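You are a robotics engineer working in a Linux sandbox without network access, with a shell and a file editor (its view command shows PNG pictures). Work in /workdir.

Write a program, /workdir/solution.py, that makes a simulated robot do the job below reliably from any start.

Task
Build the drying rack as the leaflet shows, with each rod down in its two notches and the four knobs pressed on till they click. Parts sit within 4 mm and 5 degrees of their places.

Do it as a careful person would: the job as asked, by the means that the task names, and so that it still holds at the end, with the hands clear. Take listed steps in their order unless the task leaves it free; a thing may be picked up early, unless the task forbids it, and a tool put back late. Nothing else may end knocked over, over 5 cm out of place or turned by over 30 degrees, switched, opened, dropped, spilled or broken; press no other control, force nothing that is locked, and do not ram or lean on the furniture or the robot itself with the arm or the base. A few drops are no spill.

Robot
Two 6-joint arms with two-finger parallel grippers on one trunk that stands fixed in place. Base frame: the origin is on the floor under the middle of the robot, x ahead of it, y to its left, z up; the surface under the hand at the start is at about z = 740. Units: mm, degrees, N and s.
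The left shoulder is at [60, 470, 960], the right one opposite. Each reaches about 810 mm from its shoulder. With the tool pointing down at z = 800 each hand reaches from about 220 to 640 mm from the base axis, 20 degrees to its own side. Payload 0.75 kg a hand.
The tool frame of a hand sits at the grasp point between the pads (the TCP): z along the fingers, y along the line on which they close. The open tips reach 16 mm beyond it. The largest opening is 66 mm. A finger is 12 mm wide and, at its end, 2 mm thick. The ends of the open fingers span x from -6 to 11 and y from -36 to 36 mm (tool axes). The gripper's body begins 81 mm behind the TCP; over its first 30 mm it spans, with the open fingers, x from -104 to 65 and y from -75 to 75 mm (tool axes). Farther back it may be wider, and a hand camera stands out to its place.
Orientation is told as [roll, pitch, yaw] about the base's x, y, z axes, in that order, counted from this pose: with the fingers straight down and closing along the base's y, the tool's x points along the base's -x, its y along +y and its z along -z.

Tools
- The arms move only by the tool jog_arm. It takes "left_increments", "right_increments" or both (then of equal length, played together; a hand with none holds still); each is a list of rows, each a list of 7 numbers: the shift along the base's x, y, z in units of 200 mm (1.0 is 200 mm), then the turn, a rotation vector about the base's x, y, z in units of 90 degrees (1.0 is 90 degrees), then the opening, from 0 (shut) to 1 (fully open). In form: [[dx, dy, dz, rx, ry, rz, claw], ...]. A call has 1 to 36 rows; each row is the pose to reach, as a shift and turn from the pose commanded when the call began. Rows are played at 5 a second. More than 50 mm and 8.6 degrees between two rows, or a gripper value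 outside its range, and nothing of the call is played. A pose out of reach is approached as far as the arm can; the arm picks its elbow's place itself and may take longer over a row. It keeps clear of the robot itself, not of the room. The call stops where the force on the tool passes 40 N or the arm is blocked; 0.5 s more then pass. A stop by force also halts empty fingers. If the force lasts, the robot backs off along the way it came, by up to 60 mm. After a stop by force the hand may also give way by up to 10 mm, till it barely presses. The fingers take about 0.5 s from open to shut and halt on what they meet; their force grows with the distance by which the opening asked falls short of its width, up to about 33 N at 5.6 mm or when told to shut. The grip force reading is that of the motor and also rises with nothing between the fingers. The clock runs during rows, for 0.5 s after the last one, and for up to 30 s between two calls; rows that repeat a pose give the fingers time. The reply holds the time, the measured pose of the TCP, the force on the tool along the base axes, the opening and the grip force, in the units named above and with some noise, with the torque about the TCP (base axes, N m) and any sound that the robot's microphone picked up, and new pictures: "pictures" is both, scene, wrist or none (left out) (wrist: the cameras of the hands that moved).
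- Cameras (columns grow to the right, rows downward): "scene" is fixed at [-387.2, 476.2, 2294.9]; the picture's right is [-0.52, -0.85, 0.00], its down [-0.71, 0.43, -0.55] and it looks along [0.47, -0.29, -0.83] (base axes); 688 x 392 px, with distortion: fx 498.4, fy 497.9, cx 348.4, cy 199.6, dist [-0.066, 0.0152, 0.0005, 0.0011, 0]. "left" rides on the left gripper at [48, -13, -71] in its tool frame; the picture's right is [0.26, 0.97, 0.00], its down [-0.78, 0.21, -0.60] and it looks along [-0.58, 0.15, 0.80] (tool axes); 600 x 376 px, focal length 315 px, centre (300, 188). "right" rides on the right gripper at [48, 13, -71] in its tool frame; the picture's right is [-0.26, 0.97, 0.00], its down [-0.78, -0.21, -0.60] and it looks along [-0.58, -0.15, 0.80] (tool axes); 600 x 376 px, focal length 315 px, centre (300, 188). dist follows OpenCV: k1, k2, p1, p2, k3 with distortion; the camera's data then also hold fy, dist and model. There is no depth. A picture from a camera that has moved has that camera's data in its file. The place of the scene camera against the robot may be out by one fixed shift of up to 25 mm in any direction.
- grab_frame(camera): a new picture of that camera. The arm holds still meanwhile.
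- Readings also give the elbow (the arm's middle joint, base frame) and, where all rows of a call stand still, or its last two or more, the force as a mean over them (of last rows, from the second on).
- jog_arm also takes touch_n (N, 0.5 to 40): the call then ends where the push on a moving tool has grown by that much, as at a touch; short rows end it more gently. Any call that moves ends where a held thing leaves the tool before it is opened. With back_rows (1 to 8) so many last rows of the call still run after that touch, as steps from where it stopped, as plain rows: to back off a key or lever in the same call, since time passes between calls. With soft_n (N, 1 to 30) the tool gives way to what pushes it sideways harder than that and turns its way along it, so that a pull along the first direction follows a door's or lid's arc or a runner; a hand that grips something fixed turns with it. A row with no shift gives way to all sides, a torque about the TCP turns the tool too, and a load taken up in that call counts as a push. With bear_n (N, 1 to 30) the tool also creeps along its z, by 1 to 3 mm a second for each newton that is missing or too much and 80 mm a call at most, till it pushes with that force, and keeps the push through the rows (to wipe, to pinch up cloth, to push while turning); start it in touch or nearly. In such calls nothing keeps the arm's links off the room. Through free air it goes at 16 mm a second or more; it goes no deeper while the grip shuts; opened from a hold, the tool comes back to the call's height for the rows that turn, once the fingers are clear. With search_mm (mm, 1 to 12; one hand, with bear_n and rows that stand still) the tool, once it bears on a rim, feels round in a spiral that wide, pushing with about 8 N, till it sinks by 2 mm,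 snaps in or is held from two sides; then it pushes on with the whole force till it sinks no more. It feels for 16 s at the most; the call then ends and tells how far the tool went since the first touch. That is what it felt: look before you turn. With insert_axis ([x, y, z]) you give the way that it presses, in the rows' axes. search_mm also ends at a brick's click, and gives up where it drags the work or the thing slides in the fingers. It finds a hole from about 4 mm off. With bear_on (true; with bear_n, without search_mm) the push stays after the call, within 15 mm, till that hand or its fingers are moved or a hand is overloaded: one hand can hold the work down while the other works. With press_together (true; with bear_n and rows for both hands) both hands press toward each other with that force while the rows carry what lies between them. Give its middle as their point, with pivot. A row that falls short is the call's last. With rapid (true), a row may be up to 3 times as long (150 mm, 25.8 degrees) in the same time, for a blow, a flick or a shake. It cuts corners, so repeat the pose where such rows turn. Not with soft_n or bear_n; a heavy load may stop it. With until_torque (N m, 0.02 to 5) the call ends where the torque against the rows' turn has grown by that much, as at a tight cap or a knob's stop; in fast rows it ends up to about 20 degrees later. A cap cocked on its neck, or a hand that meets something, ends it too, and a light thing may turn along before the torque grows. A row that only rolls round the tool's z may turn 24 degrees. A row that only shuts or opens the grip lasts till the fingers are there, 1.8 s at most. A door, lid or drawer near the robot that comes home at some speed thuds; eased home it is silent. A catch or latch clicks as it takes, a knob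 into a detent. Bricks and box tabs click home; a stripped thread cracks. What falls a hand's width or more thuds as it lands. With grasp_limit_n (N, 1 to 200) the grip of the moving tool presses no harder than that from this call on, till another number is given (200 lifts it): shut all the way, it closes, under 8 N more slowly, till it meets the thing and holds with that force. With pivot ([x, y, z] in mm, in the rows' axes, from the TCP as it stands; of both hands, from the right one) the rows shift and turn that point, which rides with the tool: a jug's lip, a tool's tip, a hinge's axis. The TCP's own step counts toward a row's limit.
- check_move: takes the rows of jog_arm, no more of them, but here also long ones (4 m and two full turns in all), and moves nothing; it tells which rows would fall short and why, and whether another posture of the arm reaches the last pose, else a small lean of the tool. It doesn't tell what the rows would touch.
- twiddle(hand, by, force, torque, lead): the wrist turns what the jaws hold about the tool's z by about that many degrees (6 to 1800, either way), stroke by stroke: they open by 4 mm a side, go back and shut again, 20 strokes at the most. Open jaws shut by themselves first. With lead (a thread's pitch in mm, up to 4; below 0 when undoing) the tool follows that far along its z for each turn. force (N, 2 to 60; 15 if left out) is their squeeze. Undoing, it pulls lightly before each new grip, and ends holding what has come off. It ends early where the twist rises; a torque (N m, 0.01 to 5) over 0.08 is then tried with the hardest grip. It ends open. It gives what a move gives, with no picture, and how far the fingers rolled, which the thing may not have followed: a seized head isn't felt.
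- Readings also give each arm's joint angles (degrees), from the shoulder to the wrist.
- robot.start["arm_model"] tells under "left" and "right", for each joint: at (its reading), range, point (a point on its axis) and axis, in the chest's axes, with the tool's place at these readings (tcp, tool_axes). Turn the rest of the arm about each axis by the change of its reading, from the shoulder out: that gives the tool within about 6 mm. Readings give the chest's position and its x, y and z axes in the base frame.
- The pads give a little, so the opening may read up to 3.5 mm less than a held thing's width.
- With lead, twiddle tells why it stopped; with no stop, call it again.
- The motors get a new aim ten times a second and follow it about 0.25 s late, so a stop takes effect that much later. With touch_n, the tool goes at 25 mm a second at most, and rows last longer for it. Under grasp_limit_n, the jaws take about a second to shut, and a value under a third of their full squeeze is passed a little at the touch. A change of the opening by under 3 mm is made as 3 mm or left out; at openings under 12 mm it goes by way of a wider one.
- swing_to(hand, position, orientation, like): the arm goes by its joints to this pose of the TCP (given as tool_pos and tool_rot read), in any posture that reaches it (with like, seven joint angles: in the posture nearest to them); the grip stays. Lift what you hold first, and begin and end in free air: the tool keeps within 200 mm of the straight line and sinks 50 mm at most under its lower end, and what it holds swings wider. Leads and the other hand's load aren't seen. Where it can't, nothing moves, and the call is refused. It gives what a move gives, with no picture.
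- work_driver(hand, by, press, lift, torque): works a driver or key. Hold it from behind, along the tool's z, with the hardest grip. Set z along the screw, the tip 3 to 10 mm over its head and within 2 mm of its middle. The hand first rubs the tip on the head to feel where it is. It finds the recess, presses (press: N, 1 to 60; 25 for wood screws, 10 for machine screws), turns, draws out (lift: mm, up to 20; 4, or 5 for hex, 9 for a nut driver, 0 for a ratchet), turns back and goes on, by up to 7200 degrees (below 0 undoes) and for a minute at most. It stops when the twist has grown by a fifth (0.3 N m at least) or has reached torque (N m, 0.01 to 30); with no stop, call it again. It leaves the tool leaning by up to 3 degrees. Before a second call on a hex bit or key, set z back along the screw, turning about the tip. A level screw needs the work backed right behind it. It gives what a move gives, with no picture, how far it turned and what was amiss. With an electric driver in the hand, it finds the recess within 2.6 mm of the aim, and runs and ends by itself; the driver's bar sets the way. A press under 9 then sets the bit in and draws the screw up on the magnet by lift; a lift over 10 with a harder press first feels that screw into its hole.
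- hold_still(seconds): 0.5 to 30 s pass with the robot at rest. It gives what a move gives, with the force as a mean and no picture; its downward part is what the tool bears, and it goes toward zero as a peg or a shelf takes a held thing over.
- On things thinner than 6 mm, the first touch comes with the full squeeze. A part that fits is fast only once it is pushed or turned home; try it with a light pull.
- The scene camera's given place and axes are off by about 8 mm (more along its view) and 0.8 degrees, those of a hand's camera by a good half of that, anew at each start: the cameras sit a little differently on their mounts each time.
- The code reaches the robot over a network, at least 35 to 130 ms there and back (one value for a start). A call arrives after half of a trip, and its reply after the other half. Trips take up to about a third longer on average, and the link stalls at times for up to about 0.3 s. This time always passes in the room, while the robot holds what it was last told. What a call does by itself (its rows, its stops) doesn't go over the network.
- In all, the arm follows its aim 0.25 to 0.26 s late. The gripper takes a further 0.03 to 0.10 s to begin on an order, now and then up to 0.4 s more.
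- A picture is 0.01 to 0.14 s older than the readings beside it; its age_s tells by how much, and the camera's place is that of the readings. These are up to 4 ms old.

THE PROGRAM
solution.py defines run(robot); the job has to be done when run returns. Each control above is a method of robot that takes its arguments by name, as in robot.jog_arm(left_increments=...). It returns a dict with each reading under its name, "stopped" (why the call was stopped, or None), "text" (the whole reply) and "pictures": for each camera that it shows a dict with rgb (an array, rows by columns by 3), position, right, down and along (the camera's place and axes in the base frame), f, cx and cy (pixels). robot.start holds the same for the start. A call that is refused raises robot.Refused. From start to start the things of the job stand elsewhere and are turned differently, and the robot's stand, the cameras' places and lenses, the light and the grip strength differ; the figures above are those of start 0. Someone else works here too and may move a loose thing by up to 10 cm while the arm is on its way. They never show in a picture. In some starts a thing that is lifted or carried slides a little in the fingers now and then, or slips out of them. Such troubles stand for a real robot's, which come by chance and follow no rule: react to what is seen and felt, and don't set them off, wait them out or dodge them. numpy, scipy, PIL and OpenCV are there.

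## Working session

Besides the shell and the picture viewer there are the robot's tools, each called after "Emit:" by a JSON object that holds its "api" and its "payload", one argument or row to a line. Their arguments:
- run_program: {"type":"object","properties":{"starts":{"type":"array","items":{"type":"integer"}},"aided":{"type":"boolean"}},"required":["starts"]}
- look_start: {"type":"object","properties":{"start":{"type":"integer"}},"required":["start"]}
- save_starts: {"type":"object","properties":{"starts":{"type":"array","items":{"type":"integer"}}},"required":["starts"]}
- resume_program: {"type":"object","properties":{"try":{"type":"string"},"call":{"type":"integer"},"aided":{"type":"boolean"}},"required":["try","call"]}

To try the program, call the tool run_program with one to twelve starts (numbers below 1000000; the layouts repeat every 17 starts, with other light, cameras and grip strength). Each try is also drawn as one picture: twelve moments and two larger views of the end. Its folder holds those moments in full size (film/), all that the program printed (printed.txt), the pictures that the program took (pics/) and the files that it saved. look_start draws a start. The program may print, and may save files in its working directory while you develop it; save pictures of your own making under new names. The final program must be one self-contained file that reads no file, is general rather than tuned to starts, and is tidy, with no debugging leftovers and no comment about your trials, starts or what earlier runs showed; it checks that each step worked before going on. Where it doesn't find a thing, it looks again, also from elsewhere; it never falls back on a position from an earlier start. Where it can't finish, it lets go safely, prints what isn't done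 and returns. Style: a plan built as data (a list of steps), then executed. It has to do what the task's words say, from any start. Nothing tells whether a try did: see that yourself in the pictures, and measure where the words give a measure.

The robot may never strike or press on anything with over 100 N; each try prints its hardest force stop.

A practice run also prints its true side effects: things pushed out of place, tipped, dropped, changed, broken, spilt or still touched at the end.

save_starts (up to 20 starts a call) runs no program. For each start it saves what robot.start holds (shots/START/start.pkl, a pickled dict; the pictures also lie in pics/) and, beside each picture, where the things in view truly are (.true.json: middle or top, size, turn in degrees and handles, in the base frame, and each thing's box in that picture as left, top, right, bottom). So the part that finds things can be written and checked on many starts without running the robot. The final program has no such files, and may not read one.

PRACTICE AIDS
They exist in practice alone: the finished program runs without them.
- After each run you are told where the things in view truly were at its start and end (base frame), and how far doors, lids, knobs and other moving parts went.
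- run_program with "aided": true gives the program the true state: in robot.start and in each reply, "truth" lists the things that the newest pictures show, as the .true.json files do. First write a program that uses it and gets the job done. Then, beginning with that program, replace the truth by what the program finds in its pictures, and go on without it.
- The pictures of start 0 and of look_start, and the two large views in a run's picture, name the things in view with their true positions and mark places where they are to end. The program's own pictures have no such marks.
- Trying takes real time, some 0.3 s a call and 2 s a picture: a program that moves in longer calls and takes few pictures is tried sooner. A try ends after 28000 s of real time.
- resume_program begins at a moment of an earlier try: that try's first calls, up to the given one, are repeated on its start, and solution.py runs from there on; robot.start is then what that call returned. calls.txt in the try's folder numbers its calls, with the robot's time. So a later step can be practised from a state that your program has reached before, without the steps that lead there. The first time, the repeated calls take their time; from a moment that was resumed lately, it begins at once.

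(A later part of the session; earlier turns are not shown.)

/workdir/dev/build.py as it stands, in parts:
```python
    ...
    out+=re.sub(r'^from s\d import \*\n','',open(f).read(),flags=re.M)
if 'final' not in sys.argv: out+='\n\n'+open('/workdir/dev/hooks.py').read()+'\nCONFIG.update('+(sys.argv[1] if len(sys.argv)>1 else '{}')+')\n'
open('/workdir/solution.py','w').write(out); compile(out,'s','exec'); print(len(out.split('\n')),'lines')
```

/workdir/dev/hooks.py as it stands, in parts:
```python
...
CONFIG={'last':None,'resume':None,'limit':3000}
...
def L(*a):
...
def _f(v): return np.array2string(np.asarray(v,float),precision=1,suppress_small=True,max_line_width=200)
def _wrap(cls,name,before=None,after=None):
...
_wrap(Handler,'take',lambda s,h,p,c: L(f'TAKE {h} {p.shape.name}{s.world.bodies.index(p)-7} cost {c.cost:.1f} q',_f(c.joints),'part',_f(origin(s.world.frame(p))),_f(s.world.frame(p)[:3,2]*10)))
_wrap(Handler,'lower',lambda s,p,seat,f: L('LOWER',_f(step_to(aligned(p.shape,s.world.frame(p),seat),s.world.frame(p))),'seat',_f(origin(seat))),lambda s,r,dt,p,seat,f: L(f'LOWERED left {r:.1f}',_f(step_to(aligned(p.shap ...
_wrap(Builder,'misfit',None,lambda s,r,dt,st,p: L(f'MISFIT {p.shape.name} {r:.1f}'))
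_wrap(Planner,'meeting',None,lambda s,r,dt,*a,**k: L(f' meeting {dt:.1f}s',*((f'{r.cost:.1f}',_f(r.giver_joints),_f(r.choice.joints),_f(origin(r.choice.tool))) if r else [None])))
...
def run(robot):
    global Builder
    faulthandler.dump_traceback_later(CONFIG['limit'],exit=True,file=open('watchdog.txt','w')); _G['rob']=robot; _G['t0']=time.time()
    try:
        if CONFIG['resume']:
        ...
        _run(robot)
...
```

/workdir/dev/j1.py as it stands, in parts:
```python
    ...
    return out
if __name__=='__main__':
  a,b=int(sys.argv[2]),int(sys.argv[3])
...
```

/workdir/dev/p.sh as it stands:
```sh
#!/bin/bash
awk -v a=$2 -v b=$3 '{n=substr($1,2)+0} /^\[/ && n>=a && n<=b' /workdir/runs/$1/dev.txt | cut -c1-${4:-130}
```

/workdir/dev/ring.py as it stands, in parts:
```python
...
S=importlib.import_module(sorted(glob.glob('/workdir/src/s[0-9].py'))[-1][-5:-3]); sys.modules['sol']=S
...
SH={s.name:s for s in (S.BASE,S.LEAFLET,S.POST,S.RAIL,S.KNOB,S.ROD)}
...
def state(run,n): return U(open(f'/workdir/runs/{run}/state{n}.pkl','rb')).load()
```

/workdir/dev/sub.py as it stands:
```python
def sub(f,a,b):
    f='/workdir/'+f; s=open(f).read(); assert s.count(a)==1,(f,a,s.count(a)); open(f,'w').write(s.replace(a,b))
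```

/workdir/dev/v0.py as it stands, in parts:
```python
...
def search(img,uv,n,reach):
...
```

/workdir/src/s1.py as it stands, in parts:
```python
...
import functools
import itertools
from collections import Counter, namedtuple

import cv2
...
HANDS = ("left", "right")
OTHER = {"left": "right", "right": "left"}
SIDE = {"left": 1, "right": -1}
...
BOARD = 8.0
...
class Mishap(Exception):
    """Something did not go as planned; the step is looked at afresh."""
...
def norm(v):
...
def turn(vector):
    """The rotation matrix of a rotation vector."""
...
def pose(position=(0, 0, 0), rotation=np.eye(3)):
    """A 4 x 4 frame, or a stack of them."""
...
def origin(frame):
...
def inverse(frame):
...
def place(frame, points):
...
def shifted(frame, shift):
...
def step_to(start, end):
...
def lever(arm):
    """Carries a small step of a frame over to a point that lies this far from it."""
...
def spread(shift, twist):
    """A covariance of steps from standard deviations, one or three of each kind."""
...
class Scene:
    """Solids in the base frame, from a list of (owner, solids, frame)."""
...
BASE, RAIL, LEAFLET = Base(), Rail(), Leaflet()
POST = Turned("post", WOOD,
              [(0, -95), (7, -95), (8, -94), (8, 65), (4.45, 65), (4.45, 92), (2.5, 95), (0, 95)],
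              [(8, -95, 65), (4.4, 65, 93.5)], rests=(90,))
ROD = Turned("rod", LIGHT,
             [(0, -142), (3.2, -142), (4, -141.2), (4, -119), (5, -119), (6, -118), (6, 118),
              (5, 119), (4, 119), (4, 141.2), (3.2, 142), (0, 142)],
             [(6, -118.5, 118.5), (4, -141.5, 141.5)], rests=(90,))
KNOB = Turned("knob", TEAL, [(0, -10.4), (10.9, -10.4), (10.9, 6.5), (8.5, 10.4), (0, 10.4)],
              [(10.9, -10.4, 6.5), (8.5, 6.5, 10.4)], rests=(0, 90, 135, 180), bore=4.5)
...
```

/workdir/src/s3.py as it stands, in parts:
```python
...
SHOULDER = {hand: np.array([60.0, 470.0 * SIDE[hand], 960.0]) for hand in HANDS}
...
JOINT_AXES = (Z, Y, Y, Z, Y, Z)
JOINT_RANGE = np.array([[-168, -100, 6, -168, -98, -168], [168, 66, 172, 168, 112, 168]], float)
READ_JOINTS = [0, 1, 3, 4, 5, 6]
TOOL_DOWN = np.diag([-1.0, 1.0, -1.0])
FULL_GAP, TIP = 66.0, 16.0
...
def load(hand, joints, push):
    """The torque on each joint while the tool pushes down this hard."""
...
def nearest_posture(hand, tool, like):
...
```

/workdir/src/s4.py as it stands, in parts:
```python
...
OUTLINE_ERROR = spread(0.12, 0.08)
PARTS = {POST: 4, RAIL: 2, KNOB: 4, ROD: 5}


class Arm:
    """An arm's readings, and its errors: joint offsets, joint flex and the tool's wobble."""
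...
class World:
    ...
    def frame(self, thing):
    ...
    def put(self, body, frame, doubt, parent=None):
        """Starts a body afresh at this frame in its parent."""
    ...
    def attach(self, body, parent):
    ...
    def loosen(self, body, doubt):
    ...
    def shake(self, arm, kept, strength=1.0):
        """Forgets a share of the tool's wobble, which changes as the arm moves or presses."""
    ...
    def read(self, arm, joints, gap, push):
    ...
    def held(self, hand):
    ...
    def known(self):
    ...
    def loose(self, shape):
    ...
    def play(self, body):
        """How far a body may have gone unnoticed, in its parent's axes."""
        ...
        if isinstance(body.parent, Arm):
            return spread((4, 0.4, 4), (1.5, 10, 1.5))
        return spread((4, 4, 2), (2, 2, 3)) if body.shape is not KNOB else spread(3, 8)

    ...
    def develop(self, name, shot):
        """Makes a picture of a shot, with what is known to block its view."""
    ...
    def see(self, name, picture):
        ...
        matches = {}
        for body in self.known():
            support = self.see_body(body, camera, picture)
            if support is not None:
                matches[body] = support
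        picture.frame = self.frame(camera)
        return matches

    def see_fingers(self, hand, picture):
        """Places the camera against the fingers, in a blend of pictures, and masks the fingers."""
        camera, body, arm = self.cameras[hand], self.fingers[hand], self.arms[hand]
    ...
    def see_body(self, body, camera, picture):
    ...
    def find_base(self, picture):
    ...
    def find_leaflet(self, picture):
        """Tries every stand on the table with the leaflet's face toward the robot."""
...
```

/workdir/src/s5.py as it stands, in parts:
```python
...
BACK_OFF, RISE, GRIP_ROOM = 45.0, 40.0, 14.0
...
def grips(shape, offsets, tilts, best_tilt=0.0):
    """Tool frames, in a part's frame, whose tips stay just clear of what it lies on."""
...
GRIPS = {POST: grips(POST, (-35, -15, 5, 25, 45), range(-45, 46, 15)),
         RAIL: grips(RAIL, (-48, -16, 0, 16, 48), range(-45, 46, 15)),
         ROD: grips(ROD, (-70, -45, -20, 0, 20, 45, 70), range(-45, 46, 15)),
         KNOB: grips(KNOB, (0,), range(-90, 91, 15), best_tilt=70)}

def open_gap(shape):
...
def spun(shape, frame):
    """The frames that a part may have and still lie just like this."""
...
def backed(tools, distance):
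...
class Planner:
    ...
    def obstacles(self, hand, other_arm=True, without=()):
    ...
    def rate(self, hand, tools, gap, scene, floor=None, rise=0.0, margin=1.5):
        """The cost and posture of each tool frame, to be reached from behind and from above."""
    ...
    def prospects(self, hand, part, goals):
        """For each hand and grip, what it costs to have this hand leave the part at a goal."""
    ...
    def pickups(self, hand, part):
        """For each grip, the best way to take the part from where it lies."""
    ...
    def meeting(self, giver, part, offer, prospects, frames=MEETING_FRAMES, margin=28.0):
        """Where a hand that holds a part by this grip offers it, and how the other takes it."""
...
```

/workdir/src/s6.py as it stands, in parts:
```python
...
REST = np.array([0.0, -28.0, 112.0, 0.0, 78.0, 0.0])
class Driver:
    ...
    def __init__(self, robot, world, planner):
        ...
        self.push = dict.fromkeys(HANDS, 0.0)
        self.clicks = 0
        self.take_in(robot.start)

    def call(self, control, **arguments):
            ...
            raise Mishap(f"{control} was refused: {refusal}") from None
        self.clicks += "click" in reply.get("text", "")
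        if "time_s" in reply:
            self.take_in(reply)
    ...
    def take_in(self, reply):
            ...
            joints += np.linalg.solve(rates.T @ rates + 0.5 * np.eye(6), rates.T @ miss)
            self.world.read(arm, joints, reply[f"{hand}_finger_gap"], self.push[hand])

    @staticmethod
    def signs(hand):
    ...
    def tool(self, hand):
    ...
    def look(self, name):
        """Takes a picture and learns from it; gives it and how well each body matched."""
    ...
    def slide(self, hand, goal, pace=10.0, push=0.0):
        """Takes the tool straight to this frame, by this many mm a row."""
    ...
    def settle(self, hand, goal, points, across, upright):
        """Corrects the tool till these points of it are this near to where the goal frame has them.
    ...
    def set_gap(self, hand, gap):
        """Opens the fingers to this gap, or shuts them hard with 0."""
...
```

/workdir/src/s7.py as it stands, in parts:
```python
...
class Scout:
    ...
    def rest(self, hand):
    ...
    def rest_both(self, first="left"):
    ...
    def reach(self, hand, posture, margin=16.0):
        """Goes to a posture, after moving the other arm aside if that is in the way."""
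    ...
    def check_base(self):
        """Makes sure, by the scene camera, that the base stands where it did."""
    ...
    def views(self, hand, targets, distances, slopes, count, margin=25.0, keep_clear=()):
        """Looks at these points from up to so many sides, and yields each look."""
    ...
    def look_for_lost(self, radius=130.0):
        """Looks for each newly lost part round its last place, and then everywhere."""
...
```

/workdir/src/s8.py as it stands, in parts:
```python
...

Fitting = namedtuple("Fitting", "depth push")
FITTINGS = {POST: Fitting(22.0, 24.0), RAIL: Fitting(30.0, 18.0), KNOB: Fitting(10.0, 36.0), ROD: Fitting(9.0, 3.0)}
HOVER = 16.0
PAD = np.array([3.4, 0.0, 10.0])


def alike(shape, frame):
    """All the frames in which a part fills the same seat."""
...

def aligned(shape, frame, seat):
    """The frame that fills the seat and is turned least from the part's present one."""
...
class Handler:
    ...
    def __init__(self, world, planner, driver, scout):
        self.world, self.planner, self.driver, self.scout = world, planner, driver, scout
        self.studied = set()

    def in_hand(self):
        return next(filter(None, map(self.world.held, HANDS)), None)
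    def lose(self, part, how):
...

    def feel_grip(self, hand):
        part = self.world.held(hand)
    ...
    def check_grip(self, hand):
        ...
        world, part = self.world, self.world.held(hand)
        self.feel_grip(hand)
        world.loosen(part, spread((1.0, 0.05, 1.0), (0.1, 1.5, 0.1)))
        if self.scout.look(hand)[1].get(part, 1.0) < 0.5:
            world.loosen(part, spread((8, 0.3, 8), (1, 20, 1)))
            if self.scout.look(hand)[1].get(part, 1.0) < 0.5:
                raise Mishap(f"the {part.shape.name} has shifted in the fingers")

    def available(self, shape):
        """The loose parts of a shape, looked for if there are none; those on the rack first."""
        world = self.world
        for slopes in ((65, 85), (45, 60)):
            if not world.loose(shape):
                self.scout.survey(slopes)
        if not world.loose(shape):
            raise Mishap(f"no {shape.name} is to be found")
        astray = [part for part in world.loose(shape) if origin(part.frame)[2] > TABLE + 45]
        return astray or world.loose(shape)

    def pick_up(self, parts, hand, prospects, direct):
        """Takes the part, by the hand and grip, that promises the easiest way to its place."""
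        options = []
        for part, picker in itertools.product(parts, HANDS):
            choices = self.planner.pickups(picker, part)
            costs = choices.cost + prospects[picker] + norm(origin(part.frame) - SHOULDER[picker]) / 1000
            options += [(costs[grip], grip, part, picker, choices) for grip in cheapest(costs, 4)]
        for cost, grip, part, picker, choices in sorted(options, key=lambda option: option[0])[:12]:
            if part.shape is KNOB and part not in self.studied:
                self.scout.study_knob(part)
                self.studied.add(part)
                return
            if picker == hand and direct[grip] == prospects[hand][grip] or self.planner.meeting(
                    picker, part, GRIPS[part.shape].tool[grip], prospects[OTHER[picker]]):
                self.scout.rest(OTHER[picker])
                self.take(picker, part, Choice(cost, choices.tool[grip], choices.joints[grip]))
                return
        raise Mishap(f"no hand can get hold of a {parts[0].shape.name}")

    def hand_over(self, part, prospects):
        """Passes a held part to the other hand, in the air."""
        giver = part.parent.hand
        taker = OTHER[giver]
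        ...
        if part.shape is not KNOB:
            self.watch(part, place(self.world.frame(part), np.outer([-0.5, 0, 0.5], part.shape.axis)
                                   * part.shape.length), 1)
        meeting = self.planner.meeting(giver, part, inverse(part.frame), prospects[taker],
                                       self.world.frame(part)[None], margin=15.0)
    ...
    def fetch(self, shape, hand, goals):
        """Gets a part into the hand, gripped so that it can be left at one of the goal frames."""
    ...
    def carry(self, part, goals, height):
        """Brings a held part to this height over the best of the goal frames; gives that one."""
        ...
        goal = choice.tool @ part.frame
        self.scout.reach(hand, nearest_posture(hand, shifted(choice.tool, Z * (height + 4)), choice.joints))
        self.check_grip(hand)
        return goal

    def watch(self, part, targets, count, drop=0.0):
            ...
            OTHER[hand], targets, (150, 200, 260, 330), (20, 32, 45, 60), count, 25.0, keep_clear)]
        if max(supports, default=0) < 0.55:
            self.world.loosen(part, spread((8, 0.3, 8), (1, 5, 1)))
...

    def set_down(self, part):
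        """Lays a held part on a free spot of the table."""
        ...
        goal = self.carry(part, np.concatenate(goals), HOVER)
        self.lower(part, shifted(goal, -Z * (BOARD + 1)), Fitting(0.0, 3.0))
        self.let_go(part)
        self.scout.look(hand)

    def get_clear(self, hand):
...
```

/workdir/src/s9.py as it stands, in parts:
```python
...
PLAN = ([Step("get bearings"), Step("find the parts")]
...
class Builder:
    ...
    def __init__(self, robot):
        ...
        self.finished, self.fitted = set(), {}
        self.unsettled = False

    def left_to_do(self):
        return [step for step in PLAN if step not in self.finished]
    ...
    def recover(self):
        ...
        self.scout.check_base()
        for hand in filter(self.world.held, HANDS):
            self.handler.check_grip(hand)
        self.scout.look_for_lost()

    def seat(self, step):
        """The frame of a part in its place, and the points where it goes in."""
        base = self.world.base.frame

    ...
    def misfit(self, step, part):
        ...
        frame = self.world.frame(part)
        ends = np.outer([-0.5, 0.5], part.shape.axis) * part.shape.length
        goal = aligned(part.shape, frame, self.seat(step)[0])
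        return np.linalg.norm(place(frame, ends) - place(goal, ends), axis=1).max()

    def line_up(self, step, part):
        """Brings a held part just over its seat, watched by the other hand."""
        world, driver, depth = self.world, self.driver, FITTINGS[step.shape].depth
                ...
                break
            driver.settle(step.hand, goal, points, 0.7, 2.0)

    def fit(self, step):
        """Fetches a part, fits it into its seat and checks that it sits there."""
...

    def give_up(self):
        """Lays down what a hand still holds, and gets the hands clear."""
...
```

```bash
cd /workdir; python3 - <<'E'
import pickle,json,glob,numpy as np
for n in range(17):
    T=json.load(open(f'shots/{n}/pics/000_scene.true.json'))['things']
    ks=[t for t in T if 'knob' in t['name']]
    b=[t['centre'][:2] for t in T if 'base' in t['name']]
    print(n,b,[(*map(int,t['centre']),t['tilt'],int(t['yaw']),'R%d'%np.hypot(t['centre'][0]-60,t['centre'][1]-470)) for t in ks])
print({t['name'] for t in T})
E
python3 - <<'E'
import sys; sys.path.insert(0,'/workdir/dev')
from ring import *
import pickle
for run in ('016_start0','016_start7','016_start3','016_start12'):
    f=open(f'/workdir/runs/{run}/joints.pkl','rb'); R=[]
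    try:
        while 1: R.append(pickle.load(f))
    except EOFError: pass
    q=np.array([r[4] for r in R]); print(run,q.min(0).round(0),q.max(0).round(0))
E
```

```text
0 [[397.0, -33.0]] [(627, 367, 750, 0, -128, 'R576'), (613, 278, 751, 88, -77, 'R585'), (744, 233, 750, 0, -59, 'R723'), (641, 217, 750, 0, 175, 'R633')]
1 [[495.0, 4.0]] [(624, 384, 758, 0, -23, 'R570'), (676, 303, 750, 0, 98, 'R638'), (695, 356, 750, 0, 106, 'R645'), (716, 438, 750, 0, 127, 'R656')]
2 [[458.0, -38.0]] [(643, 266, 750, 0, 39, 'R617'), (577, 386, 758, 0, -91, 'R523'), (623, 255, 751, 90, -143, 'R602'), (642, 330, 750, 0, -70, 'R598')]
3 [[390.0, 12.0]] [(543, 402, 758, 0, -16, 'R487'), (590, 298, 750, 0, -117, 'R557'), (566, 354, 750, 0, 152, 'R519'), (682, 318, 750, 0, 39, 'R640')]
4 [[406.0, -96.0]] [(568, 310, 750, 0, -101, 'R532'), (697, 152, 750, 0, 172, 'R711'), (597, 244, 750, 0, 138, 'R582'), (562, 73, 750, 0, 148, 'R640')]
5 [[407.0, -97.0]] [(580, 321, 750, 0, -16, 'R540'), (715, 206, 750, 0, 123, 'R706'), (605, 213, 750, 0, 25, 'R602'), (581, 215, 753, 141, -108, 'R580')]
6 [[346.0, -36.0]] [(536, 297, 758, 0, -138, 'R506'), (571, 210, 750, 0, -177, 'R573'), (624, 236, 750, 0, -77, 'R610'), (712, 258, 750, 0, 173, 'R685')]
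7 [[370.0, -90.0]] [(619, 327, 750, 0, 65, 'R577'), (608, 242, 750, 0, 109, 'R593'), (566, 248, 750, 0, 6, 'R552'), (535, 315, 758, 0, -154, 'R499')]
8 [[394.0, 14.0]] [(584, 392, 750, 0, -159, 'R529'), (569, 344, 752, 119, 163, 'R524'), (530, 300, 758, 0, -90, 'R499'), (607, 280, 750, 0, 147, 'R579')]
9 [[398.0, 15.0]] [(623, 339, 750, 0, 47, 'R578'), (592, 284, 750, 0, -29, 'R563'), (570, 340, 750, 0, -127, 'R526'), (708, 377, 750, 0, 116, 'R654')]
10 [[343.0, -45.0]] [(660, 264, 750, 0, -134, 'R634'), (590, 213, 750, 0, 166, 'R589'), (640, 355, 750, 0, -35, 'R591'), (530, 200, 758, 0, -90, 'R542')]
11 [[377.0, 18.0]] [(562, 435, 751, 90, -102, 'R503'), (530, 350, 758, 0, -90, 'R485'), (580, 373, 750, 0, -64, 'R528')]
12 [[394.0, 12.0]] [(702, 343, 750, 0, -6, 'R654'), (533, 422, 758, 0, -87, 'R475'), (545, 173, 750, 0, 18, 'R568'), (611, 372, 750, 0, -18, 'R559')]
13 [[396.0, -135.0]] [(616, 167, 750, 0, -48, 'R633'), (559, 251, 751, 88, 88, 'R544'), (563, 110, 751, 88, -92, 'R618'), (676, 253, 750, 0, 150, 'R653')]
14 [[405.0, -80.0]] [(649, 310, 750, 0, 86, 'R610'), (566, 214, 750, 0, 23, 'R567'), (588, 323, 750, 0, 169, 'R548'), (530, 150, 758, 0, -90, 'R568')]
15 [[444.0, -84.0]] [(731, 270, 750, 0, 135, 'R700'), (750, 323, 750, 0, 9, 'R705'), (635, 248, 750, 0, -137, 'R616'), (590, 194, 758, 0, -76, 'R597')]
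16 [[405.0, 20.0]] [(579, 438, 750, 0, -46, 'R519'), (677, 252, 750, 0, 57, 'R654'), (603, 304, 750, 0, 144, 'R567'), (578, 260, 750, 0, -94, 'R558')]
{'notched rail', 'rack base', 'drying rod', 'rack post', 'post knob'}
016_start0 [ -86.  -30.   29. -145.  -86. -155.] [ 97.  64. 159. 135.  98. 121.]
016_start7 [ -89.  -31.   40. -142.  -88. -145.] [ 98.  58. 160. 107. 101. 157.]
016_start3 [ -92.  -58.   43. -135.  -86. -155.] [ 93.  68. 160. 145. 104. 143.]
016_start12 [ -93.  -35.   50. -143.  -84. -117.] [ 94.  56. 158. 143.  99. 142.]
```

```bash
cd /workdir; dev/p.sh 016_start3 311 336 | grep -v look; dev/p.sh 016_start0 300 346 | grep -v -E "look|held" | cut -c1-120
```

```text
[311 599s]   jog r 3r [ 378.8 -126.7  960.4] F [-0.3  1.  -3.5] gap 18.9 
[311 599s]  settle right miss [ 0.9 -0.2  0.2  0.9 -1.4  0.4] [ 0.2 -0.1 -0.4]
[311 599s] LOWER [-0.9  0.8 32.7 -0.2  0.1  0.4] seat [ 397.5 -114.5  927.8]
[312 601s]   jog r 5r [ 379.5 -127.8  954.1] F [0.3 0.2 1.7] gap 18.9 
[313 603s]   jog r 5r [ 378.9 -127.7  947.9] F [-2.  -1.1  1.5] gap 18.9 
[314 605s]   jog r 6r [ 378.5 -128.1  938.1] F [-0.7 -0.6  0.8] gap 18.9 
[315 607s]   jog r 6r [ 378.7 -128.8  928.9] F [-0.8 -0.6  2.2] gap 18.9 
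[316 609s]   jog r 3r [ 378.6 -128.7  928.6] F [-1.7 -1.5  2.7] gap 18.9 
[317 611s]   jog r 5r [ 379.3 -128.2  929.2] F [-1.  -2.   7.4] gap 18.9 push 6
[318 613s]   jog r 5r [ 378.9 -127.6  930.3] F [-0.5 -0.6 11.3] gap 18.9 push 12
[319 616s]   jog r 5r [ 379.5 -127.7  931.4] F [ 2.1  0.3 15.4] gap 18.9 push 18
[320 619s]   jog r 9r [ 379.1 -127.8  932.6] F [ 0.6 -0.9 -3.1] gap 18.9 
[320 619s] LOWERED left 5.2 [-0.6 -0.3  5.2  0.2 -0.5  0.2]
[321 622s]   jog r 13r [ 377.1 -126.9  972.4] F [ 0.7 -0.3 -3.4] gap 18.9 
[322 622s]     held [-10.1  -0.   19.3] [ 49.7   0.3 -28.6] sd vs base [1.  0.5 0.3 0.2 0.2 0.2]
[323 624s]   jog l 7r [ 375.4   44.9 1041.4] F [-2.9  2.8 -0.5] gap 65.9 
[323 624s]  travel left True [-40.9  13.1  89.9 -47.2  51.2  57.4] err [-0.1 -0.1 -0.1  0.  -0.   0.1] 1.9s
[324 625s]     held [-10.1  -0.   19.3] [ 49.7   0.2 -28.5] sd vs base [0.3 0.4 0.2 0.2 0.1 0.2]
[325 628s]   jog l 14r [ 501.9   88.1 1062.6] F [-4.1  1.3 -1. ] gap 65.9 
[325 628s]  travel left True [-25.3  36.6  50.4 -52.4  81.2 139.4] err [ 0.  -0.2  0.5 -0.1 -0.3  0.3] 3.3s
[326 629s]     held [-10.2  -0.   19.2] [ 49.7   0.2 -28.6] sd vs base [0.3 0.3 0.2 0.2 0.1 0.1]
[327 631s]   jog r 4r [ 379.5 -127.   967.8] F [ 0.8  0.  -0.2] gap 18.9 
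[328 632s]   jog r 6r [ 379.  -126.8  961.7] F [-0.9 -0.8  1.9] gap 18.9 
[329 633s]     held [-10.2  -0.   19.3] [ 49.7   0.2 -28.5] sd vs base [0.3 0.4 0.2 0.2 0.1 0.1]
[329 633s] LOWER [-0.5  0.3 34.   0.   0.1  0. ] seat [ 397.4 -114.5  927.8]
[330 634s]   jog r 5r [ 380.1 -127.6  956.8] F [-1.7 -0.6  0.7] gap 18.9 
[331 636s]   jog r 5r [ 380.6 -127.4  952.7] F [-0.2  0.2  0.7] gap 18.9 
[332 638s]   jog r 6r [ 380.2 -128.2  944.3] F [-0.9 -0.1  0.7] gap 18.9 
[333 641s]   jog r 6r [ 380.1 -128.8  932.9] F [-1.2 -1.3  0.9] gap 18.9 
[334 642s]   jog r 5r [ 380.9 -127.9  928.1] F [-1.7 -1.   3.3] gap 18.9 
[335 644s]   jog r 5r [ 380.3 -127.7  929. ] F [-0.4 -0.9  5.7] gap 18.9 push 6
[336 646s]   jog r 5r [ 379.5 -127.   928.4] F [-0.5 -0.8  1.2] gap 18.9 
[336 646s] LOWERED left 0.8 [-0.2  0.2  0.8  0.4 -0.   0.6]
[300 598s]   jog r 19r [403.1 -58.  959.9] F [-1.  -1.2  1. ] gap 66.0 
[300 598s]  travel right True [32.3 24.8 99.3 83.  56.  52.1] err [ 0.1  0.1 -0.3 -0.  -0.  -0. ] 4.5s
[301 599s]  meeting 0.0s 11.2 [-47.5  28.3  79.2 -21.1  47.7 -64.4] [ 37.9  31.5  91.9  78.1  56.1 -37. ] [379.9 -14.9 9
[301 599s] TAKE right rail5 cost 11.2 q [ 37.9  31.5  91.9  78.1  56.1 -37. ] part [388.2   1.  926.2] [-3.2  3.7  8.7]
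[302 601s]   jog r 3r [403.4 -57.7 960.2] F [-0.5  0.5  1.3] gap 34.0 
[303 605s]   jog r 18r [389.9 -53.2 951.2] F [-2.4 -1.3  1. ] gap 34.0 
[303 605s]  travel right True [ 33.2  27.   95.4  75.5  60.2 -36.9] err [ 0.1  0.  -0.4 -0.4  0.   0.6] 4.1s
[305 607s]   jog r 6r [383.2 -25.8 935.9] F [-2.4 -2.4  0.4] gap 34.0 
[305 607s]  settle right miss [-0.4 -1.  -1.2] [ 0.2  0.2 -0.2]
[307 610s]   jog r 6r [379.4 -13.3 929.3] F [-3.  -1.8  1.2] gap 34.0 
[308 611s]   jog r 3r [380.9 -13.5 928.2] F [1.  0.3 0.5] gap 34.0 
[309 612s]   jog r 3r [379.6 -14.3 927.2] F [-0.1 -0.5  0.4] gap 34.0 
[309 612s]  settle right miss [-0.  -0.1  0.6] [ 0.8 -0.  -0.1]
[310 614s]   jog r 3r [379.5 -14.3 927.1] F [-0.4  0.3 -0.4] gap 18.9 
[311 615s]   jog l 3r [402.3  14.6 931.8] F [ 0.4 -0.6  0.7] gap 34.0 
[312 617s]   jog l 7r [398.6  36.4 968.9] F [ 3.8 -3.6  0.1] gap 34.0 
[314 621s]   jog l 16r [ 332.3  470.1 1091.6] F [2.8 0.3 0.7] gap 34.0 
[314 621s]  travel left True [  0. -28. 112.   0.  78.   0.] err [-0.1  0.2  0.3  0.2 -0.2 -0.2] 3.5s
[316 629s]   jog r 35r [ 384.9 -171.5  975.5] F [ 0.2 -0.1  0.3] gap 18.9 
[316 629s]  travel right True [ 20.7  15.4 132.5 -59.8 -72.1 117.5] err [ 0.1 -0.   0.2  0.   0.4  0.1] 7.4s
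[318 631s]   jog l 3r [ 330.9  470.2 1091.1] F [ 2. -1.  1.] gap 66.0 
[319 635s]   jog l 17r [ 378.4   -3.6 1041. ] F [-2.7  2.7 -1. ] gap 66.0 
[319 635s]  travel left True [-45.   20.5  78.9 -44.1  50.4  50.5] err [-0.2 -0.8  1.4 -0.5 -0.4  0.7] 3.7s
[321 642s]   jog l 30r [ 462.7  -18.6 1047. ] F [-4.4  2.5 -0.6] gap 66.0 
[321 642s]  travel left True [-34.3  40.4  58.6 104.3 -66.6  61.1] err [ 0.1  0.2 -0.6  0.3 -0.3 -0.2] 6.1s
[323 644s]   jog r 4r [ 385.  -171.1  965.1] F [-1.6 -0.5  1.3] gap 18.9 
[324 645s]   jog r 4r [ 385.  -170.5  959.8] F [-1.8 -0.5  1.1] gap 18.9 
[326 647s]   jog r 3r [ 385.4 -170.   959.8] F [-1.7 -0.8  1.2] gap 18.9 
[327 648s]   jog r 3r [ 386.5 -170.   959.3] F [ 1.2 -0.8 -2.2] gap 18.9 
[328 649s]   jog r 3r [ 387.  -170.   963.2] F [ 1.   0.2 -2.9] gap 18.9 
[329 650s]   jog r 3r [ 385.  -170.7  960.6] F [0.4 0.7 0.6] gap 18.9 
[330 651s]   jog r 3r [ 385.  -170.7  960.5] F [-0.8 -0.7 -1.2] gap 18.9 
[331 652s]   jog r 3r [ 385.1 -170.6  960.5] F [-1.   0.  -0.2] gap 18.9 
[331 652s]  settle right miss [ 0.7 -0.4  0.1  0.7  0.5  0.1] [-0.1  0.   0.3]
[333 655s]   jog r 3r [ 384.9 -170.7  960.5] F [-1.5 -0.2  0.3] gap 18.9 
[334 656s]   jog r 3r [ 385.  -170.6  960.5] F [-1.   0.   0.2] gap 18.9 
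[335 657s]   jog r 3r [ 385.1 -170.6  960.6] F [-2.  -0.1  0.5] gap 18.9 
[336 658s]   jog r 3r [ 385.2 -170.5  960.2] F [-2.1 -1.5  0. ] gap 18.9 
[337 659s]   jog r 3r [ 385.3 -170.3  960. ] F [-2.1 -0.5 -0.1] gap 18.9 
[338 660s]   jog r 3r [ 385.5 -170.3  959.8] F [-0.9 -0.1  0.3] gap 18.9 
[338 660s]  settle right miss [ 0.3 -0.6  1.2  0.3  0.3  0.3] [0.  0.3 0.3]
[339 661s] LOWER [-0.3  0.  32.3 -0.1 -0.3 -0.3] seat [ 400.8 -160.5  927.5]
[340 662s]   jog r 4r [ 385.2 -170.9  954.3] F [-1.8 -0.7  1.3] gap 18.9 
[341 664s]   jog r 5r [ 385.  -170.9  949.6] F [-0.9  0.   0.8] gap 18.9 
[342 666s]   jog r 6r [ 385.1 -170.8  941. ] F [-2.1 -0.4  1. ] gap 18.9 
[343 668s]   jog r 6r [ 384.8 -170.7  931. ] F [-0.8  0.1  0. ] gap 18.9 
[344 670s]   jog r 4r [ 385.4 -171.6  927.7] F [-1.2  0.2  4.7] gap 18.9 
[345 673s]   jog r 5r [ 385.  -171.8  928. ] F [1.5 0.9 3.1] gap 18.9 push 6
[346 675s]   jog r 5r [ 384.6 -172.1  928. ] F [ 0.  -0.6  2.4] gap 18.9 
[346 675s] LOWERED left 0.5 [-1.4 -1.5  0.5  0.3 -0.1  0. ]
```

```bash
cd /workdir; cp -r src src_v2; python3 - <<'E'
import sys; sys.path.insert(0,'dev')
from sub import sub
sub('src/s3.py','[168, 66, 172, 168, 112, 168]','[168, 68.7, 172, 168, 112, 168]')
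sub('src/s5.py','grips(KNOB, (0,), range(-90, 91, 15), best_tilt=70)','grips(KNOB, (0,), [*range(-90, 91, 15), 38, 52], best_tilt=70)')
# seeing
sub('src/s4.py','''        for body in self.known():
            support = self.see_body(body, camera, picture)
''','''        for body in self.known():
            if body in self.parts and norm(origin(self.frame(body) - picture.frame)) > RANGE[body.shape]:
                continue
            support = self.see_body(body, camera, picture)
''')
sub('src/s4.py','''PARTS = {POST: 4, RAIL: 2, KNOB: 4, ROD: 5}
''','''PARTS = {POST: 4, RAIL: 2, KNOB: 4, ROD: 5}
RANGE = {POST: 600.0, RAIL: 600.0, KNOB: 380.0, ROD: 500.0}
PAD = np.array([3.4, 0.0, 10.0])
''')
sub('src/s8.py','PAD = np.array([3.4, 0.0, 10.0])\n','')
sub('src/s4.py','''            return spread((4, 0.4, 4), (1.5, 10, 1.5))
''','''            arm = lever(origin(body.frame) - PAD)
            return arm @ spread((4, 0.4, 4), (1.5, 10, 1.5)) @ arm.T
''')
# driver
sub('src/s6.py','''        self.clicks = 0
''','''        self.force = dict.fromkeys(HANDS, 0.0)
        self.clicks = 0
''')
sub('src/s6.py','''        self.clicks += "click" in reply.get("text", "")
''','''        self.clicks += bool(re.search(r"heard.*(snap|click)", reply.get("text", "")))
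''')
sub('src/s6.py','''            self.world.read(arm, joints, reply[f"{hand}_finger_gap"], self.push[hand])
''','''            self.world.read(arm, joints, reply[f"{hand}_finger_gap"], self.push[hand])
            self.force[hand] = norm(reply[f"{hand}_contact_force"])
''')
sub('src/s1.py','import itertools\n','import itertools\nimport re\n')
s=open('src/s8.py').read()
s=s.replace('''Fitting = namedtuple("Fitting", "depth push")
FITTINGS = {POST: Fitting(22.0, 24.0), RAIL: Fitting(30.0, 18.0), KNOB: Fitting(10.0, 36.0), ROD: Fitting(9.0, 3.0)}
''','''# How deep a part goes in, the hardest push on it, and how near to its seat it may be let go.
Fitting = namedtuple("Fitting", "depth push slack")
FITTINGS = {POST: Fitting(22.0, 24.0, 2.8), RAIL: Fitting(30.0, 18.0, 2.8),
            KNOB: Fitting(10.0, 54.0, 6.5), ROD: Fitting(9.0, 3.0, 2.8)}
HARDEST_PUSH = 33.0
''')
a=s.index('    def feel_grip(self, hand):'); b=s.index('    def available(self')
s=s[:a]+'''    def holds(self, hand):
        part = self.world.held(hand)
        return part is not None and self.world.arms[hand].gap > 2 * part.shape.radius - 5

    def feel_grip(self, hand):
        if self.world.held(hand) and not self.holds(hand):
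            self.lose(self.world.held(hand), "has slipped out")

    def check_grip(self, hand):
        """Makes sure that the part is still in the hand, and measures how it sits there."""
        world, part = self.world, self.world.held(hand)
        self.feel_grip(hand)
        world.loosen(part, world.play(part) / 30)
        if self.scout.look(hand)[1].get(part, 1.0) < 0.5:
            world.loosen(part, 2 * world.play(part))
            self.watch(part, points_along(part.shape, world.frame(part)), 2)

'''+s[b:]
s=s.replace('''            self.watch(part, place(self.world.frame(part), np.outer([-0.5, 0, 0.5], part.shape.axis)
                                   * part.shape.length), 1)
''','''            self.watch(part, points_along(part.shape, self.world.frame(part)), 1)
''')
s=s.replace('''def aligned(shape''','''def points_along(shape, frame):
    """A part's ends and its middle."""
    return place(frame, np.outer([-0.5, 0, 0.5], shape.axis) * shape.length)


def aligned(shape''')
s=s.replace('''        self.scout.reach(hand, nearest_posture(hand, shifted(choice.tool, Z * (height + 4)), choice.joints))
        self.check_grip(hand)
        return goal
''','''        self.scout.reach(hand, nearest_posture(hand, shifted(choice.tool, Z * (height + 4)), choice.joints))
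        return goal
''')
a=s.index('        if max(supports, default=0) < 0.55:'); b=s.index('    def set_down(self')
s=s[:a]+'''        self.feel_grip(hand)
        self.unseen = 0 if max(supports, default=0) > 0.55 else self.unseen + 1
        if self.unseen:
            self.world.loosen(part, 2 * self.world.play(part))
            raise Mishap(f"the other hand does not make out the {part.shape.name}")

    def lower(self, hand, goal, fitting):
        """Takes the tool down to a frame in short steps, harder where it sticks; gives the height left."""
        driver, clicks = self.driver, self.driver.clicks
        push, guided, left = 0.0, False, np.inf

        def height():
            return origin(driver.tool(hand) - goal)[2]

        for _ in range(26):
            before = height()
            if not guided and before < fitting.depth - 4:
                guided, goal = True, shifted(goal, origin(driver.tool(hand) - goal) * [1, 1, 0])
            step = np.clip(before + 0.5, 0.5, 2.0 if push else 9.0 if guided else 5.0)
            driver.slide(hand, shifted(goal, Z * (before - step)), 2.5, push)
            self.feel_grip(hand)
            left = min(left, height())
            if driver.clicks > clicks or driver.force[hand] > HARDEST_PUSH:
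                break
            if before - height() < 0.3 * step or left < 0.5:
                home = left < 1.5 and fitting is not FITTINGS[KNOB]
                if push >= (min(fitting.push, 6) if home or left > fitting.depth - 2 else fitting.push):
                    break
                push = min(push + (6 if driver.force[hand] < 22 else 3), fitting.push)
        driver.slide(hand, shifted(driver.tool(hand), Z * (left - height())))
        return left

    def let_go(self, hand, shape):
        world, driver, part = self.world, self.driver, self.world.held(hand)
        driver.set_gap(hand, open_gap(shape))
        world.shake(world.arms[hand], 0.5, 1.5)
        if part:
            world.attach(part, None)
            world.loosen(part, spread(2, 3))
        driver.slide(hand, backed(driver.tool(hand), BACK_OFF), 8.0)

    def press(self, hand, knob, seat):
        """Presses a knob that sits loose on its tenon down with the shut fingertips."""
        world, driver = self.world, self.driver
        leans = np.array([pose(Z * KNOB.length / 2, turn(Y * lean) @ TOOL_DOWN) for lean in range(-45, 46, 15)])
        tools = (spun(KNOB, seat)[:, None] @ leans @ pose((-3.4, 0, -TIP))).reshape(-1, 4, 4)
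        scene = Scene(self.planner.obstacles(hand, other_arm=False, without=[knob]))
        costs, joints = self.planner.rate(hand, tools, 0.0, scene, rise=RISE)
        best = np.argmin(costs + 6 * tools[:, 2, 2])
        if not np.isfinite(costs[best]):
            raise Mishap("the top of the knob is out of reach")
        grip = inverse(world.frame(knob)) @ shifted(tools[best], origin(world.frame(knob) - seat))
        driver.set_gap(hand, open_gap(KNOB))
        self.scout.reach(hand, nearest_posture(hand, shifted(tools[best], Z * RISE), joints[best]))
        self.scout.look(hand)
        driver.set_gap(hand, 0)
        over = shifted(world.frame(knob) @ grip, Z * 5)
        driver.slide(hand, over, 5.0)
        driver.settle(hand, over, [PAD], 1.5, 2.0)
        self.lower(hand, shifted(over, Z * origin(tools[best] - over)[2]), FITTINGS[KNOB])
        driver.slide(hand, shifted(driver.tool(hand), Z * RISE))
        driver.set_gap(hand, open_gap(KNOB))

'''+s[b:]
s=s.replace('''        self.lower(part, shifted(goal, -Z * (BOARD + 1)), Fitting(0.0, 3.0))
        self.let_go(part)
        self.scout.look(hand)
''','''        self.lower(hand, shifted(goal, -Z * (BOARD + 1)) @ inverse(part.frame), Fitting(0.0, 3.0, 0.0))
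        self.let_go(hand, shape)
        self.unseen = 0
        if self.scout.look(hand)[1].get(part, 0) < 0.6:
            self.lose(part, "has not stayed where it was laid")
''')
s=s.replace('''        self.studied = set()
''','''        self.studied = set()
        self.unseen = 0
''')
open('src/s8.py','w').write(s)

s=open('src/s9.py').read()
s=s.replace('''        self.unsettled = False

    def left''','''        self.unsettled, self.clicks_before = False, 0

    def left''')
s=s.replace('''        for hand in filter(self.world.held, HANDS):
            self.handler.check_grip(hand)
        self.scout.look_for_lost()
''','''        for hand in filter(self.world.held, HANDS):
            if self.handler.unseen > 1:
                self.handler.set_down(self.world.held(hand))
            else:
                self.handler.check_grip(hand)
        self.scout.look_for_lost()
''')
s=s.replace('''        ends = np.outer([-0.5, 0.5], part.shape.axis) * part.shape.length
        goal = aligned(part.shape, frame, self.seat(step)[0])
        return np.linalg.norm(place(frame, ends) - place(goal, ends), axis=1).max()
''','''        goal = aligned(part.shape, frame, self.seat(step)[0])
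        return np.linalg.norm(points_along(part.shape, frame) - points_along(part.shape, goal), axis=1).max()
''')
s=s.replace('''        """Brings a held part just over its seat, watched by the other hand."""''','''        """Brings a held part just over its seat, watched by the other hand; gives the tool's goal."""''')
s=s.replace('''            driver.settle(step.hand, goal, points, 0.7, 2.0)
''','''            driver.settle(step.hand, goal, points, 0.7, 2.0)
        return aim(-depth)[0]
''')
a=s.index('    def fit(self, step):'); b=s.index('    def give_up(self')
s=s[:a]+'''    def let_down(self, step, part):
        """Lowers a held part into its seat; where it catches, it is lifted and lined up again."""
        world, driver, fitting = self.world, self.driver, FITTINGS[step.shape]
        for _ in range(3):
            self.handler.check_grip(step.hand)
            left = self.handler.lower(step.hand, self.line_up(step, part), fitting)
            world.loosen(world.base, world.play(world.base) / 25)
            if left < fitting.slack or driver.clicks > self.clicks_before:
                return
            driver.slide(step.hand, shifted(driver.tool(step.hand), Z * (fitting.depth + HOVER - left)), 4.0)
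        raise Mishap(f"the {step.shape.name} does not go in")

    def check_seat(self, step, part):
        """Looks whether a part that has left the hand is in its seat, from more sides if in doubt."""
        world, seat = self.world, self.seat(step)[0]
        limit = FITTINGS[step.shape].slack + 0.5
        world.put(part, inverse(world.base.frame) @ seat, spread(1.0, 1.0), world.base)
        supports = [self.scout.look(hand)[1].get(part, 0) for hand in (OTHER[step.hand], step.hand)]
        if self.driver.clicks > self.clicks_before or max(supports) > 0.75 and self.misfit(step, part) < limit - 0.8:
            return
        self.scout.rest(step.hand)
        world.put(part, inverse(world.base.frame) @ seat, spread(2.0, 2.0), world.base)
        supports = [matches.get(part, 0) for _, matches in self.scout.views(
            OTHER[step.hand], points_along(step.shape, seat), (170, 230, 300), (20, 35, 50), 3)]
        if max(supports, default=0) < 0.6:
            self.handler.lose(part, "is not in its seat")
        if self.misfit(step, part) > limit:
            world.attach(part, None)
            raise Mishap(f"the {step.shape.name} does not sit right")

    def put_in(self, step):
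        """Fetches a part, leaves it in its seat and checks that it sits there."""
        handler, hand, fitting = self.handler, step.hand, FITTINGS[step.shape]
        self.scout.check_base()
        part = handler.fetch(step.shape, hand, alike(step.shape, self.seat(step)[0]))
        self.scout.check_base()
        handler.carry(part, alike(step.shape, self.seat(step)[0]), fitting.depth + HOVER)
        self.clicks_before = self.driver.clicks
        try:
            self.let_down(step, part)
        except Mishap:
            if handler.holds(hand) and self.misfit(step, part) > fitting.slack:
                raise
        handler.let_go(hand, step.shape)
        self.check_seat(step, part)
        self.fitted[step.shape, step.spot] = part

    def fit(self, step):
        if (step.shape, step.spot) not in self.fitted:
            self.put_in(step)
        if step.shape is KNOB and self.driver.clicks == self.clicks_before:
            self.handler.press(step.hand, self.fitted[KNOB, step.spot], self.seat(step)[0])
            if self.driver.clicks == self.clicks_before:
                raise Mishap("the knob has not clicked")
        self.scout.rest_both(OTHER[step.hand])

    def inspect(self):
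        """Measures the whole rack afresh; a rod that is out of its notches is laid in again."""
        world, supports = self.world, Counter()
        for part in self.fitted.values():
            world.loosen(part, spread(0.7, 0.5))
        for hand in HANDS:
            targets = place(world.base.frame, [(x, y * SIDE[hand], 200) for x in (-90, 0, 90) for y in (0, 130)])
            for _, matches in self.scout.views(hand, targets, (230, 300), (20, 35, 50), 3, 40.0):
                supports |= Counter(matches)
            self.scout.rest(hand)
        for step in (step for step in PLAN if step.shape):
            part = self.fitted[step.shape, step.spot]
            if supports[part] < 0.55 or self.misfit(step, part) > 3.5:
                if step.shape is ROD:
                    self.finished.remove(step)
                    world.attach(self.fitted.pop((ROD, step.spot)), None)
                raise Mishap(f"the {step.shape.name} at {step.spot} is out of its place")

'''+s[b:]
open('src/s9.py','w').write(s)
s=open('dev/hooks.py').read()
a=s.index("_wrap(Handler,'lower'"); b=s.index("_wrap(Builder,'misfit'")
s=s[:a]+"""_wrap(Handler,'lower',lambda s,h,g,f: L('LOWER',_f(step_to(g,s.driver.tool(h))),'goal',_f(origin(g))),lambda s,r,dt,h,g,f: L(f'LOWERED left {r:.1f}',_f(step_to(g,s.driver.tool(h)))))
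_wrap(Handler,'press',lambda s,*a: L('PRESS'))
_wrap(Handler,'set_down',lambda s,*a: L('SETDOWN'))
"""+s[b:]
s=s.replace("    global Builder\n","    global Builder\n    exec(CONFIG.get('code',''),globals())\n")
open('dev/hooks.py','w').write(s)
E
python3 dev/build.py "{'limit':3300}"; cd dev; python3 - <<'E'
from ring import *
b=state('016_start0',560); w=b.world; P=b.planner
k=w.loose(S.KNOB)[0]
for xy in ((744,233),(750,240),(755,235),(760,230),(697,152),(750,323)):
  k.frame=S.pose((*xy,750.4))
  ch=P.pickups('left',k); print(xy,ch.cost[np.isfinite(ch.cost)], ch.joints[ch.cost.argmin()])
E
```

```text
2310 lines
(744, 233) [5.85 4.43] [-20.15  68.09  44.41   9.4   22.89 -12.32]
(750, 240) [] [ -18.52     nan     nan -161.48    0.    180.  ]
(755, 235) [] [ -18.77     nan     nan -161.23    0.    180.  ]
(760, 230) [] [ -19.01     nan     nan -160.99    0.    180.  ]
(697, 152) [] [ -26.65     nan     nan -153.35    0.    180.  ]
(750, 323) [3.98 2.61 3.34 2.91] [ -7.46  65.22  50.42 -37.38  26.52  50.71]
```

```bash
cd /workdir/dev; cat > m4.py <<'E'
# planning feasibility over the 17 layouts, from the truth
from ring import *
import json,time
b0=state('016_start0',560)
def setup(n):
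    b=state('016_start0',560); w=b.world
    st=pickle.load(open(f'/workdir/shots/{n}/start.pkl','rb'))
    for p in w.parts+[w.base,w.leaflet]: p.frame=p.parent=None
    w.cameras['scene'].frame=None
    for a in w.arms.values(): a.joints=S.REST.copy()
    pic=w.develop('scene',st['pictures']['scene']); okb=w.find_base(pic); pic=w.develop('scene',st['pictures']['scene']); okl=w.find_leaflet(pic)
    T=json.load(open(f'/workdir/shots/{n}/pics/000_scene.true.json'))['things']
    for t in T:
        c=np.array(t['centre']); nm=t['name'].split()[-1]
        if nm=='base': w.base.frame=S.pose((*c[:2],740),S.turn(S.Z*(t['yaw']+90))); continue
        sh=SH[nm]; p=next(p for p in w.parts if p.shape is sh and p.frame is None)
        R={'post':S.turn(S.Y*90),'rod':S.turn(S.Y*90),'rail':S.turn(S.Z*90),'knob':S.turn(S.Z*t['yaw'])@S.turn(S.X*t['tilt'])}[nm]
        w.put(p,S.pose(c,R),S.spread(1,1))
    b.fitted={}; return b,okb,okl
if __name__=='__main__':
  for n in map(int,sys.argv[1:]):
    b,okb,okl=setup(n); w=b.world; P=b.planner; out=[]
    for st in S.PLAN:
        if not st.shape: continue
        parts=w.loose(st.shape)
        if not parts: out.append('none'); continue
        seat=b.seat(st)[0]; goals=S.alike(st.shape,seat); pr,direct=P.prospects(st.hand,parts[0],goals)
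        opts=[]
        for p in parts:
            for h in S.HANDS:
                c=P.pickups(h,p).cost+pr[h]+S.norm(S.origin(p.frame)-S.SHOULDER[h])/1000; opts.append((c.min(),c.argmin(),h,p))
        c,g,h,p=min(opts,key=lambda o:o[0]); m=''
        if np.isfinite(c) and not(h==st.hand and direct[g]==pr[h][g]):
            mt=P.meeting(h,p,S.GRIPS[st.shape].tool[g],pr[S.OTHER[h]]); m='h' if mt else 'H!'
        out.append(f'{st.shape.name[:2]}{c:.0f}{m}')
        w.put(p,S.inverse(w.base.frame)@seat,S.spread(1,1),w.base); b.fitted[st.shape,st.spot]=p
    print(n,okb,okl and S.origin(w.leaflet.frame)[:2].round(),*out,flush=True)
E
(python3 m4.py 0 1 2 3 4 5 6 7 8 > /tmp/a.txt 2>&1 &  python3 m4.py 9 10 11 12 13 14 15 16 > /tmp/b.txt 2>&1; wait); cat /tmp/a.txt /tmp/b.txt
```

```text
0 True [ 685. -108.] po10h po10h po0 po1 ra10h ra1 kn14h kn14h kn1 kn6 ro1 ro1 ro1 ro1 ro3
1 False [783.  17.] po10h po10h po0 po1 ra10h ra1 kn15h kn16h kn1 kn1 ro1 ro1 ro1 ro1 ro3
2 False [680. -68.] po10h po10h po0 po1 ra10h ra1 kn15h kn14h kn1 kn2 ro1 ro1 ro1 ro1 ro1
3 True [617. -28.] po10h po10h po0 po1 ra10h ra1 kn15h kn13h kn1 kn1 ro1 ro1 ro1 ro1 ro2
4 True [ 597. -131.] po10h po10h po0 po1 ra11h ra1 kn15h kn14h kn1 kn4 ro0 ro0 ro0 ro0 ro1
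5 False [634. -98.] po10h po10h po0 po1 ra11h ra1 kn14h kn14h kn1 kn4 ro0 ro0 ro0 ro0 ro2
6 True [650. -13.] po10h po10h po0 po1 ra10h ra1 kn15h kn14h kn1 kn2 ro0 ro0 ro0 ro0 ro3
7 False [648. -18.] po10h po10h po0 po1 ra11h ra1 kn15h kn14h kn1 kn1 ro0 ro0 ro0 ro0 ro2
8 False [625. -17.] po10h po10h po0 po1 ra10h ra1 kn13h kn13h kn1 kn1 ro1 ro1 ro1 ro1 ro2
9 True [674.  15.] po10h po10h po0 po0 ra10h ra1 kn15h kn14h kn1 kn1 ro1 ro1 ro1 ro1 ro2
10 True [654.   9.] po10h po10h po0 po1 ra11h ra1 kn15h kn14h kn1 kn1 ro0 ro0 ro0 ro0 ro2
Traceback (most recent call last):
  File "/workdir/dev/m4.py", line 22, in <module>
    b,okb,okl=setup(n); w=b.world; P=b.planner; out=[]
              ~~~~~^^^
  File "/workdir/dev/m4.py", line 16, in setup
    sh=SH[nm]; p=next(p for p in w.parts if p.shape is sh and p.frame is None)
       ~~^^^^
KeyError: 'board'
```

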